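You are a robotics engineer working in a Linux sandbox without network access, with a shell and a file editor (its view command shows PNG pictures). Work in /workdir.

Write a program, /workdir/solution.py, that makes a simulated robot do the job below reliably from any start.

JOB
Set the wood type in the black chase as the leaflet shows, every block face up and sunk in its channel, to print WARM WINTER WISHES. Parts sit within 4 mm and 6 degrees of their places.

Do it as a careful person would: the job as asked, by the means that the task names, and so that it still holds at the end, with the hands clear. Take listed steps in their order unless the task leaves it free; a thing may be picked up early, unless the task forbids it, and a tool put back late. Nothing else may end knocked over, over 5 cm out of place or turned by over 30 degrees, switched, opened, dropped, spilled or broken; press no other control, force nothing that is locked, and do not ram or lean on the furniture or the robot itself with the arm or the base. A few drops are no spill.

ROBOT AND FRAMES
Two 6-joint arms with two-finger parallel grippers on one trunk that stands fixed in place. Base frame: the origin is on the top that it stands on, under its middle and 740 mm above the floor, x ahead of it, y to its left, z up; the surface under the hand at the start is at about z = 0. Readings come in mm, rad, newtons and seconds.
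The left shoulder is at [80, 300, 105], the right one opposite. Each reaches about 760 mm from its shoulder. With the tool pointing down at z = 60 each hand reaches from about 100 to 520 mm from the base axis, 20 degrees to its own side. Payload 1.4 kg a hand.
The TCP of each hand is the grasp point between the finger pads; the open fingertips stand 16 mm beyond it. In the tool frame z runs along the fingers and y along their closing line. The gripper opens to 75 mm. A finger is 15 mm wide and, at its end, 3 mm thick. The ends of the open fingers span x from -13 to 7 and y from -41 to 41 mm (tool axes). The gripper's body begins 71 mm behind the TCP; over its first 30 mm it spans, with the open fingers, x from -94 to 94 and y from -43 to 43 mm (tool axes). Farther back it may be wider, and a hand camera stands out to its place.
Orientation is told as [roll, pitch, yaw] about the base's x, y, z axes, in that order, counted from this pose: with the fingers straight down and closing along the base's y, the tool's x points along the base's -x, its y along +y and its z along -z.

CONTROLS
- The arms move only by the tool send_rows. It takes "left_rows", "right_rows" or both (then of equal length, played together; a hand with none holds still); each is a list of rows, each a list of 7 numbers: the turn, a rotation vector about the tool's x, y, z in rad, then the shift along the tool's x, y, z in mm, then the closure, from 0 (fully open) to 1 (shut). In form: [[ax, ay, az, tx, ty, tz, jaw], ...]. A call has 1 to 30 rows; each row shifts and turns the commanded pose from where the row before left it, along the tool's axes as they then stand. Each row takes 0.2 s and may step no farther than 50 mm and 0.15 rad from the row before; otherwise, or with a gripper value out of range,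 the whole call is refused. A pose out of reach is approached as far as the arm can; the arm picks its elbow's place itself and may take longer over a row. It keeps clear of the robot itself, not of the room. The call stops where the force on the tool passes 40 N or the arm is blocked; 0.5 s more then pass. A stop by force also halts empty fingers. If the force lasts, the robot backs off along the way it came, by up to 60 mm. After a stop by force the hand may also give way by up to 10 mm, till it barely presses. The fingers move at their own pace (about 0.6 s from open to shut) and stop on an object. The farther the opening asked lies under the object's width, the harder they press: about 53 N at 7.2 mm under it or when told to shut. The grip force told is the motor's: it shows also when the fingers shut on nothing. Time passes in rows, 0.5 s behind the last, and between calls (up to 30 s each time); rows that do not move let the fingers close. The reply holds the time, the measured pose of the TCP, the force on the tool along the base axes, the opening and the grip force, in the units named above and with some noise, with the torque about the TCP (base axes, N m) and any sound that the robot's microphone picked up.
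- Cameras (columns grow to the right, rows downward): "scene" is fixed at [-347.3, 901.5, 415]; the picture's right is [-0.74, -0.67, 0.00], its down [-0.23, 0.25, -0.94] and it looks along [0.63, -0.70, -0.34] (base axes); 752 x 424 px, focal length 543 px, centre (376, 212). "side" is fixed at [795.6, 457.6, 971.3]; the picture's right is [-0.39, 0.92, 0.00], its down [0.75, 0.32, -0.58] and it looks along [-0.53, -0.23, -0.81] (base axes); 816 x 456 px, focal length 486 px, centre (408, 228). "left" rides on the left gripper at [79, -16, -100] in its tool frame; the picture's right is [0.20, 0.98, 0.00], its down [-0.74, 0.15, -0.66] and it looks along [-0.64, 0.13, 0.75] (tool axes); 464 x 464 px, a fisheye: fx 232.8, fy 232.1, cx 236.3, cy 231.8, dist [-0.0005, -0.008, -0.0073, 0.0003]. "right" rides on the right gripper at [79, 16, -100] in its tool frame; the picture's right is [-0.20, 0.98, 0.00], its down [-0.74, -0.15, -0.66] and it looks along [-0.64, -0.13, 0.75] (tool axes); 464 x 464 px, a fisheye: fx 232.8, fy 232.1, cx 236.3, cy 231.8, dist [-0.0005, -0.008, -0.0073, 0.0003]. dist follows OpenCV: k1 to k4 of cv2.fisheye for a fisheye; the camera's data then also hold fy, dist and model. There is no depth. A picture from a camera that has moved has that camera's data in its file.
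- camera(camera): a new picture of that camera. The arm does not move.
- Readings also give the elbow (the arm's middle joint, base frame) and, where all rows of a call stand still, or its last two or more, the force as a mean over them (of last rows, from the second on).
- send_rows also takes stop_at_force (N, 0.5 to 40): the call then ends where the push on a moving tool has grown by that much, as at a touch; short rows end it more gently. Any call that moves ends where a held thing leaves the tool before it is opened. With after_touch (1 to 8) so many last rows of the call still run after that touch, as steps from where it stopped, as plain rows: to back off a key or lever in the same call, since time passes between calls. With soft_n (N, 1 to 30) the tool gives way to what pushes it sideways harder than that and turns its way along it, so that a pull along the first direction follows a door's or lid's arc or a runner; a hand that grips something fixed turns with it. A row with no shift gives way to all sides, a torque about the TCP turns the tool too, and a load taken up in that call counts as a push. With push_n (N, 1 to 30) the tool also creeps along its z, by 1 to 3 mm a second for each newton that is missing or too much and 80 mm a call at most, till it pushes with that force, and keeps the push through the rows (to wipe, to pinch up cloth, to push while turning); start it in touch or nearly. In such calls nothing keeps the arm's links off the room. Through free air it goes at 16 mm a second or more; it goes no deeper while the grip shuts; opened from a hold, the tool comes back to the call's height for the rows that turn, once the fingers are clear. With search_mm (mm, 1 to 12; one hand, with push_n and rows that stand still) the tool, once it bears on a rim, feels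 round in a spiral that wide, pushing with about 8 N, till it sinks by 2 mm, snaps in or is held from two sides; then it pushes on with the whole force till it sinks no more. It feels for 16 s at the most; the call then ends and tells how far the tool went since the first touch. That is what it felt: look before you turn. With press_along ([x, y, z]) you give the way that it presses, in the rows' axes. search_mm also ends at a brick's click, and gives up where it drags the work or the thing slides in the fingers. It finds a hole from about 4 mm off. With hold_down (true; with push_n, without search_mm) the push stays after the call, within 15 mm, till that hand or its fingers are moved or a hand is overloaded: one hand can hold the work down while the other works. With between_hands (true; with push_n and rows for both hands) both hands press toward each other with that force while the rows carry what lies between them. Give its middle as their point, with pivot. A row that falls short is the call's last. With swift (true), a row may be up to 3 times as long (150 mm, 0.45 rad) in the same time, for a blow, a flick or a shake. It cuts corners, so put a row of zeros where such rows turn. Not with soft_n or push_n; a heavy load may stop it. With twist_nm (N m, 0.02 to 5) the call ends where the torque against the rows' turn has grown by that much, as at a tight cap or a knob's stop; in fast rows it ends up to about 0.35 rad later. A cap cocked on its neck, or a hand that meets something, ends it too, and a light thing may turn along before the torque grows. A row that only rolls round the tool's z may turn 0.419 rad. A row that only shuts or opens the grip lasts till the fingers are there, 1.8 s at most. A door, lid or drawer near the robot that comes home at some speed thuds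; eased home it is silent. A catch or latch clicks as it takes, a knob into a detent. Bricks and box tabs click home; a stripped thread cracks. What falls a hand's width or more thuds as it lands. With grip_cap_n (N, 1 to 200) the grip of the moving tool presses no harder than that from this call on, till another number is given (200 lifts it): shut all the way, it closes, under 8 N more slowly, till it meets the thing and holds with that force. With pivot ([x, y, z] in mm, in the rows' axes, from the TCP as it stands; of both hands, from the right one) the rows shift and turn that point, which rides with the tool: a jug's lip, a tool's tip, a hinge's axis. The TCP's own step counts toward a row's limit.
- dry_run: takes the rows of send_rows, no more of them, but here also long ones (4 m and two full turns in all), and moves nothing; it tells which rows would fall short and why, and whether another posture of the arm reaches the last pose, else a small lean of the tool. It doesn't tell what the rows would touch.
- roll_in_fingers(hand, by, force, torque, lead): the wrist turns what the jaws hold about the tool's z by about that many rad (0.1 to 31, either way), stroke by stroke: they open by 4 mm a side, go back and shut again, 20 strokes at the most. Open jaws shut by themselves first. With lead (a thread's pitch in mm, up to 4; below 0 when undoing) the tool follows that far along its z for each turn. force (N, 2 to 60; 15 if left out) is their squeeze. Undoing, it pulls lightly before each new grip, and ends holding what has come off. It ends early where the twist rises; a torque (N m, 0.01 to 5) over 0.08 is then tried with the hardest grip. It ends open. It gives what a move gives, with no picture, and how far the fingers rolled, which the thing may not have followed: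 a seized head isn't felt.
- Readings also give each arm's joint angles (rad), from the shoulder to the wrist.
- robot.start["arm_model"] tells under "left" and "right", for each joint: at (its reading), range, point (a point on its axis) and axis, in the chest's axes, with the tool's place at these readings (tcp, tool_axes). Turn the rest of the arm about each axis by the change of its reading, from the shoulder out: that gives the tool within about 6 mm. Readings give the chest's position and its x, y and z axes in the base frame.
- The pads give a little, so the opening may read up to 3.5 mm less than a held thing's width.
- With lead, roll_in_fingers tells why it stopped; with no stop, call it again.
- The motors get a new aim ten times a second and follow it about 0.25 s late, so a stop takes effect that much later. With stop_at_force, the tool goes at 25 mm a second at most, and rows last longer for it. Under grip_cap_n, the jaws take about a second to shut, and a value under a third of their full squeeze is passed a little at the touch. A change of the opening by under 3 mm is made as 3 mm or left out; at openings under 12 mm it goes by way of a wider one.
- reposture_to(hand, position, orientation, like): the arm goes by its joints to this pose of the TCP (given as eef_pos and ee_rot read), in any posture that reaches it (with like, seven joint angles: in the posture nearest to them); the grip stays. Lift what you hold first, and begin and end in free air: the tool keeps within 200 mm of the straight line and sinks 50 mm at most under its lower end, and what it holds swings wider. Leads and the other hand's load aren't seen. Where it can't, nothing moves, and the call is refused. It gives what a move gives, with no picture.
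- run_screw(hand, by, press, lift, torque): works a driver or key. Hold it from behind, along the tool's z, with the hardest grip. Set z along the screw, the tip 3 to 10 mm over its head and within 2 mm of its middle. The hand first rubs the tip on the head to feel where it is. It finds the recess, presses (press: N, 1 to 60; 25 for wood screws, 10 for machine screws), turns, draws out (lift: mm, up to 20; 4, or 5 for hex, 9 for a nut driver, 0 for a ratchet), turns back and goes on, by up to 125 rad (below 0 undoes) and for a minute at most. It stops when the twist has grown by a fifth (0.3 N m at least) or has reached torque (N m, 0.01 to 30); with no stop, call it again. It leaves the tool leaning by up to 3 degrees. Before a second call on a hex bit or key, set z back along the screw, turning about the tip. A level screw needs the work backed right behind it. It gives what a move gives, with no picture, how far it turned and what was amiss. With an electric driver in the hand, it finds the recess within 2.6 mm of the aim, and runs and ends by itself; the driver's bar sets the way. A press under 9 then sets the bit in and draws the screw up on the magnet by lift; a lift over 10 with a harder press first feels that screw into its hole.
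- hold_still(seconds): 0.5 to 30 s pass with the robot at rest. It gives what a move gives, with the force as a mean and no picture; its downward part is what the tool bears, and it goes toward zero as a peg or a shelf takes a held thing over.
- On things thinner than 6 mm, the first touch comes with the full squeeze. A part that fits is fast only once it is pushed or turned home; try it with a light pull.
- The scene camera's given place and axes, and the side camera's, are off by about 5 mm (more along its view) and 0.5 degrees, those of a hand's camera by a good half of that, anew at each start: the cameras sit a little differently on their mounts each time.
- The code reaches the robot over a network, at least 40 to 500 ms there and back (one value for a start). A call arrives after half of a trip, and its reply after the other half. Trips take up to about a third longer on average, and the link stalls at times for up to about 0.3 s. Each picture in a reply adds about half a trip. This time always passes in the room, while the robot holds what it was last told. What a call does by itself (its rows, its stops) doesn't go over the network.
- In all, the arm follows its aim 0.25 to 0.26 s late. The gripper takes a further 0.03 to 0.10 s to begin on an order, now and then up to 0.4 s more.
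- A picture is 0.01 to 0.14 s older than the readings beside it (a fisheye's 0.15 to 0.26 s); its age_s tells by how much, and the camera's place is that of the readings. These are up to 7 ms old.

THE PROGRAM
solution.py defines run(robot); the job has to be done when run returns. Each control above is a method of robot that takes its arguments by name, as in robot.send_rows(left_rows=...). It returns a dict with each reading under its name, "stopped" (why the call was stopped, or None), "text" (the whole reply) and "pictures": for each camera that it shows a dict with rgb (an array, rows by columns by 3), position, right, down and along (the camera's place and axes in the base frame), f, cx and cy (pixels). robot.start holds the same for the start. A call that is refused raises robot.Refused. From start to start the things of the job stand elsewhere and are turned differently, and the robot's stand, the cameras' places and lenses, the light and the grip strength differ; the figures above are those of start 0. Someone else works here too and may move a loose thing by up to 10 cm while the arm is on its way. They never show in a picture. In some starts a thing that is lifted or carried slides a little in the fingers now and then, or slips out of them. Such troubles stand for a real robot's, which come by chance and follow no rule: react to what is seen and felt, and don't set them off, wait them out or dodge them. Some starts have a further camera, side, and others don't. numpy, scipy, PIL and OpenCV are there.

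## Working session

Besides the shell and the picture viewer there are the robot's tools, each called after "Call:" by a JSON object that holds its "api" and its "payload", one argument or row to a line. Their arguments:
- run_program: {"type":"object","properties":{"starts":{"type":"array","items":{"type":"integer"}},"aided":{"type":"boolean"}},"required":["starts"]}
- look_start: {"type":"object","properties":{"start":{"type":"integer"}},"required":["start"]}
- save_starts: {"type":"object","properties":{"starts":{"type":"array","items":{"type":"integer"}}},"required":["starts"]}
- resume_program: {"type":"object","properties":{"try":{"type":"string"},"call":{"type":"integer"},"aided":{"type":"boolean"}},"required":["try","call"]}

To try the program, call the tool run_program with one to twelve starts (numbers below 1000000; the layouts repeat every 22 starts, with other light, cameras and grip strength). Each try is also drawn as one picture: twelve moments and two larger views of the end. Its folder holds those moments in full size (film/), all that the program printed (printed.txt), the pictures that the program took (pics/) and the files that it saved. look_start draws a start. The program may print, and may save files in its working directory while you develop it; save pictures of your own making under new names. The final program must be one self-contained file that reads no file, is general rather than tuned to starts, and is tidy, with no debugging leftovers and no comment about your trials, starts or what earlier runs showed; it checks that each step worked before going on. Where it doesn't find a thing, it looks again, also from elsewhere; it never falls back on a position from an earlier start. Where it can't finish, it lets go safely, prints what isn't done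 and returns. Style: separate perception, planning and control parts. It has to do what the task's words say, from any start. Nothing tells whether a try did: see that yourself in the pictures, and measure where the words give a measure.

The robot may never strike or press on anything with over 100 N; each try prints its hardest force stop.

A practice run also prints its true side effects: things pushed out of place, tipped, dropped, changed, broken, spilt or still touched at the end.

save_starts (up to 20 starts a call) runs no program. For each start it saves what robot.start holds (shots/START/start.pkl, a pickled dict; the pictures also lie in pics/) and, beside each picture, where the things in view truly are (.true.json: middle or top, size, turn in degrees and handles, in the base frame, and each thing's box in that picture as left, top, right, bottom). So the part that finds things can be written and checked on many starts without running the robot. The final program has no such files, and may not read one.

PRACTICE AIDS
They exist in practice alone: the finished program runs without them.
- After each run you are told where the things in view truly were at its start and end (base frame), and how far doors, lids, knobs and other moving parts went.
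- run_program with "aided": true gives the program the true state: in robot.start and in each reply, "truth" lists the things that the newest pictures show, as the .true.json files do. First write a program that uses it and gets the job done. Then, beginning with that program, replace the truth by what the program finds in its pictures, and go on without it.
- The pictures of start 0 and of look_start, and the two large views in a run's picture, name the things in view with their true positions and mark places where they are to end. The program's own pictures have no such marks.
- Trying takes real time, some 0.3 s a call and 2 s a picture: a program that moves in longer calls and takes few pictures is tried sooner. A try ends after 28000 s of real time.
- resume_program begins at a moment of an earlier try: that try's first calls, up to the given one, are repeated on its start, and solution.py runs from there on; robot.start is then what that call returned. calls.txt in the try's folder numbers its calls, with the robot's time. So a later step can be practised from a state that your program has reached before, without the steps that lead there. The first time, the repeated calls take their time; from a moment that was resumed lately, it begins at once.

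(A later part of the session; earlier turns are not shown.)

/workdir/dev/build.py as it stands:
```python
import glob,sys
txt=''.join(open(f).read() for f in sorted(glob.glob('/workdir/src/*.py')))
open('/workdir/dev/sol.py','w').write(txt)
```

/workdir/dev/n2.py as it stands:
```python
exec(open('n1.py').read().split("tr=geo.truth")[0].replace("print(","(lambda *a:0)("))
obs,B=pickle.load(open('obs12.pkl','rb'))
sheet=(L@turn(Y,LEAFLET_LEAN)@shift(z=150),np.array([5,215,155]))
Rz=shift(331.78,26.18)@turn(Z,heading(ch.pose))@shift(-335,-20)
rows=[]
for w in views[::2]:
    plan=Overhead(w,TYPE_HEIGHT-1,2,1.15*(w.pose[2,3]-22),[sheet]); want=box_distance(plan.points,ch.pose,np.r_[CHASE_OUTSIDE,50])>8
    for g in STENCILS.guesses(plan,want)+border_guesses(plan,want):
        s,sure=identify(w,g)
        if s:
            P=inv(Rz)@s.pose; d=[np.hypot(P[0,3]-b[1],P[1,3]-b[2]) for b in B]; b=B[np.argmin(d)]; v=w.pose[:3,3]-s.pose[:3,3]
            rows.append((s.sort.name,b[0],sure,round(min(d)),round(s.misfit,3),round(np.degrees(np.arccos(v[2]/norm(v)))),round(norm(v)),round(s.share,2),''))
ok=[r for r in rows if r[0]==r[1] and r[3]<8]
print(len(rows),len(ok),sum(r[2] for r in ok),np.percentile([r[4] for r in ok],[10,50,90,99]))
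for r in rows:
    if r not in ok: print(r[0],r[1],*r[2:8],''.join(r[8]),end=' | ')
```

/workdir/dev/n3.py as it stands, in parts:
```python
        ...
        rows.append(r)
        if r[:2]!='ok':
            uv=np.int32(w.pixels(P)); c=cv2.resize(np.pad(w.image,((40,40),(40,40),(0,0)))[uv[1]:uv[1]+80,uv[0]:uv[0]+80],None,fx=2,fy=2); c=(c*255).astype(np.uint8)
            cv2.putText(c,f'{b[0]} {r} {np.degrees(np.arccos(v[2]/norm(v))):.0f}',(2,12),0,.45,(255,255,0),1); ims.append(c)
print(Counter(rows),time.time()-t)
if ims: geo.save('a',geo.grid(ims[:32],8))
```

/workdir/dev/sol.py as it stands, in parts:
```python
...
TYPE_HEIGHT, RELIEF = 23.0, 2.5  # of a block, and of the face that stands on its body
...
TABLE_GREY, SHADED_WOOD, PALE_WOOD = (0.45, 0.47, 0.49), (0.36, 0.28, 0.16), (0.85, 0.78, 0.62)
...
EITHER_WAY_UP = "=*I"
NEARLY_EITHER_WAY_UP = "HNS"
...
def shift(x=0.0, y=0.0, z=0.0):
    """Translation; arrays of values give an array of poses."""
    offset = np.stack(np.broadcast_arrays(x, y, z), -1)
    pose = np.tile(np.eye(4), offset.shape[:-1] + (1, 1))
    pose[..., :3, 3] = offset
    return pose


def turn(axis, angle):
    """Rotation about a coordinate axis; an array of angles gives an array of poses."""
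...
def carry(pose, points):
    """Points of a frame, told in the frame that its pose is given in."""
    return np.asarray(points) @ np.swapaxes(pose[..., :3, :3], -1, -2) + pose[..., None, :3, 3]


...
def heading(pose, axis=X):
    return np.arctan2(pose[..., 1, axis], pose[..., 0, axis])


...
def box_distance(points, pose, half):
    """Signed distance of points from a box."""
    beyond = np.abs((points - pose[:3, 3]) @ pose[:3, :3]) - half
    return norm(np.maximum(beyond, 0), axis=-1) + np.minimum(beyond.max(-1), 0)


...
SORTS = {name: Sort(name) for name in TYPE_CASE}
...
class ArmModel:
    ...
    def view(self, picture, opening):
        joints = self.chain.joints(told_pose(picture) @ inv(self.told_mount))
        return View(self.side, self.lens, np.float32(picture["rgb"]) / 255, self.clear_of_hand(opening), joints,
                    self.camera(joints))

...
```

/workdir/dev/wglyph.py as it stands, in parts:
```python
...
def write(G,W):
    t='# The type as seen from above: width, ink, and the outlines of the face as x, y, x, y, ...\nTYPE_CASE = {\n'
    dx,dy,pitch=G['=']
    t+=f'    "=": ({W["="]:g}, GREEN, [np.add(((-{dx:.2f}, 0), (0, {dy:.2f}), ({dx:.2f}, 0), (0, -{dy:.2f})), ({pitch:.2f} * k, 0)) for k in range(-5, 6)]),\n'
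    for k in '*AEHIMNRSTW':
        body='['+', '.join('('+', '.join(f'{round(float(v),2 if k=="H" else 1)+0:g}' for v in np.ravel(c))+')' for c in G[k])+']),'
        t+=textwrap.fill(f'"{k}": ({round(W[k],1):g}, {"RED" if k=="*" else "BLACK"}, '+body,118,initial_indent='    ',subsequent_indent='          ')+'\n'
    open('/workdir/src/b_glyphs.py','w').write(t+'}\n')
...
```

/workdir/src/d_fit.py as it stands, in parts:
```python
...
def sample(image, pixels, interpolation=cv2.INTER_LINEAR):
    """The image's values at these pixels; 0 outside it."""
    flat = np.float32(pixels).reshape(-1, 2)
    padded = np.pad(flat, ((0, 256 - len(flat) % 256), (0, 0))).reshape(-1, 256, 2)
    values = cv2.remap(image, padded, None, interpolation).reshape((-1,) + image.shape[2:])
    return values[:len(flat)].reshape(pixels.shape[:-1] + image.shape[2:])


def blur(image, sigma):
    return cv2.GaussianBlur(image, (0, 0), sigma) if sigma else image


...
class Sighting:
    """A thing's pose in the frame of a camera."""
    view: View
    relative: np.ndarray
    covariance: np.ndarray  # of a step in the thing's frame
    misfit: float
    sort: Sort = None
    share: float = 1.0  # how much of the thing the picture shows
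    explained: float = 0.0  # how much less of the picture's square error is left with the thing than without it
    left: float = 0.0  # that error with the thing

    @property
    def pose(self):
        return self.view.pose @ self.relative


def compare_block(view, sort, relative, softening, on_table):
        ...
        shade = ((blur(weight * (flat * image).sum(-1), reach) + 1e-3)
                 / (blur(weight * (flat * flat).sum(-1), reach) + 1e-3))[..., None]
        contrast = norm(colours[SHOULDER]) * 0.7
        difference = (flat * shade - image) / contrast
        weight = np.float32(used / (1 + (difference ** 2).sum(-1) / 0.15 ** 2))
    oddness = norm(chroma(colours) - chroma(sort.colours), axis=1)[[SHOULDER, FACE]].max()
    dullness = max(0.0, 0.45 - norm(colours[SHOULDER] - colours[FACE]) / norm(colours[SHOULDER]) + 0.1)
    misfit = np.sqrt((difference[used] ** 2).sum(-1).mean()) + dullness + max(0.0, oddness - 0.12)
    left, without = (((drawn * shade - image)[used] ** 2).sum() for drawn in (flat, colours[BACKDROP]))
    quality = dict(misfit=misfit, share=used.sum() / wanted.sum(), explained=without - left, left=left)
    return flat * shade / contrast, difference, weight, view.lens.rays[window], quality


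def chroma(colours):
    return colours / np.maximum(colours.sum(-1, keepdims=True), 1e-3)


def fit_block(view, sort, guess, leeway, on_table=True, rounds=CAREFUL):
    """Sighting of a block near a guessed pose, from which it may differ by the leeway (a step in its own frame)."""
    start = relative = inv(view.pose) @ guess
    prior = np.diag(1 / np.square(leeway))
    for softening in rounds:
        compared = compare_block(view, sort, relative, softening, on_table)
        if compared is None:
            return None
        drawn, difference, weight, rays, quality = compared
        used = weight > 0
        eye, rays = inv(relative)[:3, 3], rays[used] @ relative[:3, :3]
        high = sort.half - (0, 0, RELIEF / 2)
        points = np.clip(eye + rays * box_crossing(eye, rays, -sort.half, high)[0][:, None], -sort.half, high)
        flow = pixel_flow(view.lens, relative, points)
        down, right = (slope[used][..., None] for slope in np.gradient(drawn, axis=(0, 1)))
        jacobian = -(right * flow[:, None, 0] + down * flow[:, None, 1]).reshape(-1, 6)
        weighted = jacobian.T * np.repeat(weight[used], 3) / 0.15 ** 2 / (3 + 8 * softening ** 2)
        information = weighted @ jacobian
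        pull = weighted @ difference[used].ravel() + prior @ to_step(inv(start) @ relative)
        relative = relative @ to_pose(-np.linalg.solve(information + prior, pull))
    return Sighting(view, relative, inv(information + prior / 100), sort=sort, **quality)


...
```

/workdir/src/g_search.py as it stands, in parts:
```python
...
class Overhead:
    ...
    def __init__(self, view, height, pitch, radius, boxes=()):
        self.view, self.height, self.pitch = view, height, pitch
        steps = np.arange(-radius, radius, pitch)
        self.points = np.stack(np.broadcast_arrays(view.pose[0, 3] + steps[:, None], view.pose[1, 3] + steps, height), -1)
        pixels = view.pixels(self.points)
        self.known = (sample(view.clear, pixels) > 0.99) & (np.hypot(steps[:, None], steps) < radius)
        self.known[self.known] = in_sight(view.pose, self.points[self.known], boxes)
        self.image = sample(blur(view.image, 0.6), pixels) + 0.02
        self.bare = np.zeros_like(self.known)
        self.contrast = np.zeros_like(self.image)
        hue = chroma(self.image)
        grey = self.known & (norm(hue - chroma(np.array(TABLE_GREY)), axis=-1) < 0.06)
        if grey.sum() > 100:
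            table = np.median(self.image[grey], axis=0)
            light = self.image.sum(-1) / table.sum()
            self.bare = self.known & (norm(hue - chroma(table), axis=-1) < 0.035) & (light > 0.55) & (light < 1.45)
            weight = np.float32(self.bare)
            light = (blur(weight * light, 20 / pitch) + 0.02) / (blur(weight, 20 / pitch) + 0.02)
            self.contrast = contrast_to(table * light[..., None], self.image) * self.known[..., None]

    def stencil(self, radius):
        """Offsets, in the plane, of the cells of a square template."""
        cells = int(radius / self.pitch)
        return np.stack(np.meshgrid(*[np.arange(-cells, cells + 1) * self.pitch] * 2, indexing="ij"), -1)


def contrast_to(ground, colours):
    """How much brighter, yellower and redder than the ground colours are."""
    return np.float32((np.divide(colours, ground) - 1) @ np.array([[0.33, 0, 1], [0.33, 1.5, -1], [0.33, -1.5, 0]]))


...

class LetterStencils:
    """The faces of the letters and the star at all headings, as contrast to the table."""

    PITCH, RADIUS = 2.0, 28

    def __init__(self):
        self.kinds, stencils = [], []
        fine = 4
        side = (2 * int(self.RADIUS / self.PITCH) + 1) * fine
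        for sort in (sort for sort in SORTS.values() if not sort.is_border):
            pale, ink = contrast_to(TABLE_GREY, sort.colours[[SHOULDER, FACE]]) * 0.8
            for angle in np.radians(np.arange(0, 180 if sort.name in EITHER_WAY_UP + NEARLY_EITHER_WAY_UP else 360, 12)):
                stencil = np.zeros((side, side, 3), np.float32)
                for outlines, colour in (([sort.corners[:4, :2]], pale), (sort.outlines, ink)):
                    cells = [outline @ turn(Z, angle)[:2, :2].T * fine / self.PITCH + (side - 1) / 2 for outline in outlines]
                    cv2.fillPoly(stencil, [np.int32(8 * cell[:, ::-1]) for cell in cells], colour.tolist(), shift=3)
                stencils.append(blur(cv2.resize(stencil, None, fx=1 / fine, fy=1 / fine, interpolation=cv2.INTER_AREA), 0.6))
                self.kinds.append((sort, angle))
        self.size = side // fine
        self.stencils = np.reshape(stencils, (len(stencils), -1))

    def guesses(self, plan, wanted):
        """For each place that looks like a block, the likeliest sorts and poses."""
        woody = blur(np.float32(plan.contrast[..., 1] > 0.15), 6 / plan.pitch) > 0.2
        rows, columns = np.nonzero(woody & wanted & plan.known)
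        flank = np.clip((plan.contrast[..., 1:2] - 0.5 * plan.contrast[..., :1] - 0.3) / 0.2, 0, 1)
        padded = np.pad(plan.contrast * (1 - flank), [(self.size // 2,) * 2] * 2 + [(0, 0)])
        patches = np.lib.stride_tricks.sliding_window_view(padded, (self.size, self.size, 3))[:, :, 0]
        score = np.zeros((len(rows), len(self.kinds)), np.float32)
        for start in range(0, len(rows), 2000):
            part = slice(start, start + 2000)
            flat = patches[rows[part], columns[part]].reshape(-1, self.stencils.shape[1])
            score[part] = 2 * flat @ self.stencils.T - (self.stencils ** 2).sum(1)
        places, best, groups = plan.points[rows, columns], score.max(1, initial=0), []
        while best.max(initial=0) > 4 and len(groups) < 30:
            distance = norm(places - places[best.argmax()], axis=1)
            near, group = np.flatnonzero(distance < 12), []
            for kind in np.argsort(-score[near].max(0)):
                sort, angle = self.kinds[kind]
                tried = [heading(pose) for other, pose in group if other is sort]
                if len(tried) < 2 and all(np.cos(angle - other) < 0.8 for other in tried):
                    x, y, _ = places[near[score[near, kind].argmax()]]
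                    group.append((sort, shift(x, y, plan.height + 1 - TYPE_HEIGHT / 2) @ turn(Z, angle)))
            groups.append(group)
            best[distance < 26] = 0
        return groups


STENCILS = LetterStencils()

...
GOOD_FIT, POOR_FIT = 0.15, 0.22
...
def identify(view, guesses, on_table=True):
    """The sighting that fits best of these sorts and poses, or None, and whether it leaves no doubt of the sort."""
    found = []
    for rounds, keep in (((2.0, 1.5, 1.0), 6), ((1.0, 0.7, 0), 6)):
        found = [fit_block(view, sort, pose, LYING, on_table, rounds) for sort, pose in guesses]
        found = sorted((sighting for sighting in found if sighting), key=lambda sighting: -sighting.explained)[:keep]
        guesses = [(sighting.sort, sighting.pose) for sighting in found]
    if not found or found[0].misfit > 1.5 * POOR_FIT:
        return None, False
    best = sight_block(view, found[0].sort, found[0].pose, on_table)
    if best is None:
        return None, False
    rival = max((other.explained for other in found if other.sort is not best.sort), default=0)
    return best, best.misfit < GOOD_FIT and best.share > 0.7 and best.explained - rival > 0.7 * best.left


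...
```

View /workdir/view/a.png

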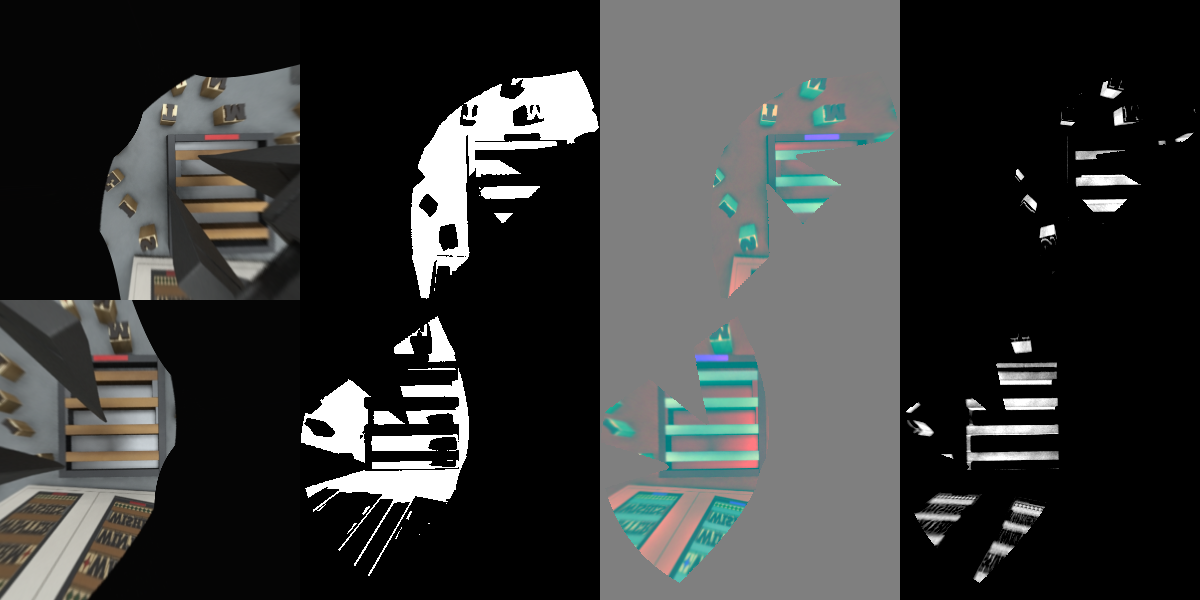

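```bash
cd /workdir; python3 - <<'E'
p='src/g_search.py'; s=open(p).read()
old=s[s.index("        self.bare = np.zeros_like(self.known)"):s.index("    def stencil(self, radius)")]
new='''        self.bare = self.woody = np.zeros_like(self.known)
        self.contrast = np.zeros_like(self.image)
        grey = self.known & (norm(chroma(self.image) - chroma(np.array(TABLE_GREY)), axis=-1) < 0.06)
        if grey.sum() > 100:
            table = np.median(self.image[grey], axis=0)
            light = self.image.sum(-1) / table.sum()
            self.woody = self.known & (contrast_to(table * light[..., None], self.image)[..., 1] > 0.2) & (light > 0.3)
            self.bare = (self.known & (norm(chroma(self.image) - chroma(table), axis=-1) < 0.035) & (light > 0.55)
                         & (light < 1.45) & (blur(np.float32(self.woody), 8 / pitch) < 0.02))
            weight = np.float32(self.bare)
            light = (blur(weight * light, 25 / pitch) + 0.02) / (blur(weight, 25 / pitch) + 0.02)
            self.contrast = contrast_to(table * light[..., None], self.image) * self.known[..., None]

    def cells(self, points):
        """Column and row of points of the plane."""
        return (points[..., :2] - self.points[0, 0, :2])[..., ::-1] / self.pitch

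'''
s=s.replace(old,new)
old=s[s.index("class LetterStencils:"):s.index("STENCILS = LetterStencils()")]
new='''class LetterStencils:
    """The letters and the star at all headings, as they stand out from the table in an Overhead, at several slants."""

    PITCH, CELLS, REACH = 2.0, 17, 12  # a cell's size; in cells, half a stencil and how far round it is tried
    HEIGHT, EYE, SLANTS = TYPE_HEIGHT - 1, 200.0, np.array([0.1, 0.35, 0.6, 0.85, 1.1])

    def __init__(self):
        self.kinds = [(sort, angle) for sort in SORTS.values() if not sort.is_border for angle in
                      np.radians(np.arange(0, 180 if sort.name in EITHER_WAY_UP + NEARLY_EITHER_WAY_UP else 360, 12))]
        self.stencils = [np.array([self.draw(sort, angle, slant).ravel() for sort, angle in self.kinds])
                         for slant in self.SLANTS]

    def project(self, points):
        return points[..., 1::-1] * (self.EYE / self.PITCH) / -points[..., 2:]

    def draw(self, sort, angle, slant):
        pose = shift(slant * self.EYE, 0, TYPE_HEIGHT / 2 - self.HEIGHT - self.EYE) @ turn(Z, angle)
        corner = np.array([0, slant * (self.EYE - self.HEIGHT / 2) / self.PITCH]) - self.CELLS
        cover = blur(sort.draw(self, pose, corner, np.full(2, 2 * self.CELLS + 1)), 0.7)
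        stencil = cover @ contrast_to(TABLE_GREY, sort.colours) * 0.8
        return stencil - stencil.mean((0, 1)) * (1, 0, 0)

    def guesses(self, plan, wanted):
        """For each place that looks like a block, the likeliest poses of each sort."""
        wood, groups = blur(np.float32(plan.woody & wanted), 8 / plan.pitch), []
        while wood.max() > 0.06 and len(groups) < 30:
            place = plan.points.reshape(-1, 3)[wood.argmax()]
            group = self.guesses_at(plan, place)
            wood[norm(plan.points - place, axis=-1) < 20] = 0
            if group and all(norm((group[0][1] - other[0][1])[:2, 3]) > 15 for other in groups):
                wood[box_distance(plan.points, group[0][1], group[0][0].half) < 22] = 0
                groups.append(group)
        return groups

    def guesses_at(self, plan, place):
        ray = place - plan.view.pose[:3, 3]
        level = np.abs(self.SLANTS - np.hypot(*ray[:2]) / -ray[Z]).argmin()
        frame = shift(*place) @ turn(Z, np.arctan2(ray[Y], ray[X]))
        steps = np.arange(-self.CELLS - self.REACH, self.CELLS + self.REACH + 1) * self.PITCH
        points = carry(frame, np.stack(np.broadcast_arrays(steps[:, None], steps, 0), -1))
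        patches = np.lib.stride_tricks.sliding_window_view(sample(plan.contrast, plan.cells(points)),
                                                           (2 * self.CELLS + 1,) * 2 + (3,))
        stencils = np.float32(self.stencils[level])
        score = 2 * patches.reshape(-1, stencils.shape[1]) @ stencils.T - (stencils ** 2).sum(1)
        if score.max() < 2:
            return []
        middles = points[self.CELLS:-self.CELLS, self.CELLS:-self.CELLS].reshape(-1, 3)
        middles = middles + frame[:3, X] * self.SLANTS[level] * self.HEIGHT / 2 - (0, 0, self.HEIGHT - TYPE_HEIGHT / 2)
        score[norm(middles - middles[score.max(1).argmax()], axis=1) > 14] = -np.inf
        group = []
        for kind in np.argsort(-score.max(0)):
            sort, angle = self.kinds[kind]
            pose = shift(*middles[score[:, kind].argmax()]) @ turn(Z, heading(frame) + angle)
            tried = [other for other_sort, other in group if other_sort is sort]
            if len(tried) < 2 and all(pose[:3, X] @ other[:3, X] < 0.8 for other in tried):
                group.append((sort, pose))
        return group[:10]


'''
s=s.replace(old,new)
open(p,'w').write(s)
E
cd dev; python3 build.py; time python3 -c "import sol"; python3 n3.py
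```

```text
Counter({'ok!': 43, 'ok?': 7, 'none': 3, 'wrong?': 2}) 52.10759520530701
real	0m1.120s
user	0m1.169s
sys	0m0.096s
```

View /workdir/view/a.png

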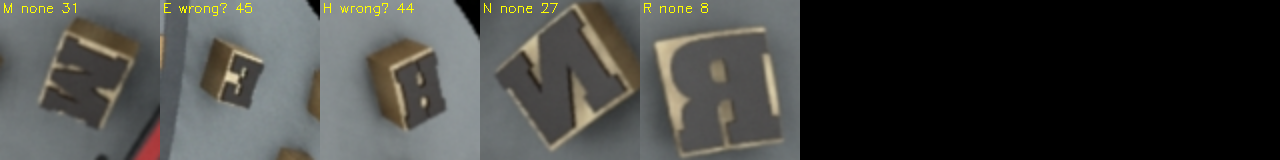

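```bash
cd /workdir/dev; python3 - <<'E'
s=open('n3.py').read()
s=s.replace("        if r[:2]!='ok':\n","""        if r[:2]!='ok':
            g=G[np.argmin(d)]; fs=[fit_block(w,so,po,LYING,True,(2,1.5,1,1,.7,0)) for so,po in g]
            print(b[0],r,round(min(d)),[(so.name,round(np.degrees(heading(po))),f and round(f.misfit,2),f and round(float(f.explained))) for (so,po),f in zip(g,fs)],b[3:])
""")
open('n3.py','w').write(s)
E
python3 n3.py | sed 's/np.float[0-9]*//g'
```

```text
M none 1 [('M', -90, (0.09), 72), ('W', 102, (0.22), 78), ('M', 90, (0.2), 50), ('N', -90, (0.33), 20), ('H', 6, (0.57), 50), ('H', -90, (0.19), 28), ('R', -90, (0.2), 28), ('R', 90, (0.18), 33), ('W', -90, (0.35), 70), ('S', -78, (0.33), 20)] (-86.0,)
E wrong? 1 [('E', 77, (0.08), 93), ('R', 77, (0.2), 100), ('H', 77, (0.2), 98), ('R', -103, (0.2), 86), ('S', 89, (0.25), 62), ('N', 161, (0.27), 95), ('E', -103, (0.27), 66), ('H', 173, (0.5), 83), ('M', 161, (0.24), 98), ('N', 77, (0.36), 96)] (79.0,)
H wrong? 12 [('R', 90, (0.13), 82), ('H', 90, (0.08), 138), ('R', -90, (0.12), 83), ('E', -90, (0.13), 50), ('N', 90, (0.23), 129), ('H', -174, (0.31), 82), ('E', 90, (0.22), 39), ('M', -174, (0.31), 156), ('M', 6, (0.3), 157), ('N', -174, (0.4), 132)] (90,)
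N none 2 [('N', -107, (0.14), 129), ('M', 73, (0.23), 97), ('R', 169, (0.47), 46), ('H', -11, (0.66), 213), ('R', -11, (0.79), 189), ('M', -107, (0.51), 129), ('E', 169, (0.46), 55), ('H', -95, (0.38), 57), ('S', 13, (0.47), 30), ('E', -11, (0.75), 67)] (76.0,)
R none 3 [('R', 137, (0.13), 161), ('H', 137, (0.32), 72), ('R', -43, (0.3), 87), ('E', 137, (0.41), 148), ('I', 137, (0.24), 44), ('E', -43, (0.58), 248), ('M', -43, (0.47), 92), ('H', -127, (0.69), 144), ('S', 149, (0.6), 133), ('I', -67, (0.4), 29)] (133.0,)
Counter({'ok!': 43, 'ok?': 7, 'none': 3, 'wrong?': 2}) 53.92579770088196
```

```bash
cd /workdir; python3 - <<'E'
p='src/d_fit.py'; s=open(p).read()
s=s.replace('''    explained: float = 0.0  # how much less of the picture's square error is left with the thing than without it
    left: float = 0.0  # that error with the thing
''','')
old=s[s.index("    left, without = "):s.index("def chroma")]
s=s.replace(old,'''    return flat * shade / contrast, difference, weight, view.lens.rays[window], misfit, used.sum() / wanted.sum()


''')
s=s.replace("rays, quality = compared","rays, misfit, share = compared").replace("sort=sort, **quality)","misfit, sort, share)")
open(p,'w').write(s)
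p='src/g_search.py'; s=open(p).read()
s=s.replace("key=lambda sighting: -sighting.explained)","key=lambda sighting: sighting.misfit)").replace("(((2.0, 1.5, 1.0), 6), ((1.0, 0.7, 0), 6))","(((2.0, 1.5, 1.0), 4), ((0.7, 0), 4))")
s=s.replace('''    rival = max((other.explained for other in found if other.sort is not best.sort), default=0)
    return best, best.misfit < GOOD_FIT and best.share > 0.7 and best.explained - rival > 0.7 * best.left
''','''    rival = min((other.misfit for other in found if other.sort is not best.sort), default=1)
    return best, best.misfit < GOOD_FIT and best.share > 0.7 and rival > 1.25 * best.misfit
''').replace("return group[:10]","return group[:8]")
open(p,'w').write(s)
E
cd dev; python3 build.py; sed -i 's/,f and round(float(f.explained))//' n3.py; (python3 n3.py | sed 's/np.float[0-9]*//g') & python3 n2.py | sed 's/[SE] [SE] True [0-9]* [^|]*| //g'; wait
```

```text
Counter({'ok!': 49, 'ok?': 6}) 61.194249391555786
186 137 118 [0.07 0.09 0.14 0.2 ]
I E False 9 0.172 34 169 0.69  | I E False 12 0.19 44 229 0.89  | S W False 9 0.172 50 303 1.0  | I T False 10 0.172 48 287 1.0  | A S False 26 0.171 45 268 0.79  | I T False 11 0.217 38 302 0.87  | E I False 12 0.172 47 319 0.43  | R M False 4 0.101 43 248 0.82  | H H True 12 0.079 44 248 1.0  | = = False 69 0.127 49 208 0.66  | I W False 14 0.214 46 188 0.9  | I E False 6 0.105 45 187 1.0  | I T False 11 0.202 48 201 0.95  | I W False 9 0.2 46 194 1.0  | I E False 4 0.094 42 186 0.69  | I H False 22 0.082 47 204 1.0  | I = False 82 0.193 48 203 0.91  | E A False 0 0.11 39 175 0.42  | R H False 12 0.077 30 159 0.59  | I W False 11 0.181 43 183 0.84  | H H True 13 0.086 23 153 1.0  | I N False 8 0.13 47 202 1.0  | E I False 5 0.083 24 155 0.73  | I M False 14 0.158 46 197 1.0  | I S False 8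 0.204 48 220 0.72  | I T False 8 0.178 46 206 0.68  | E E False 9 0.117 29 150 1.0  | S W False 7 0.212 33 147 0.44  | 
```

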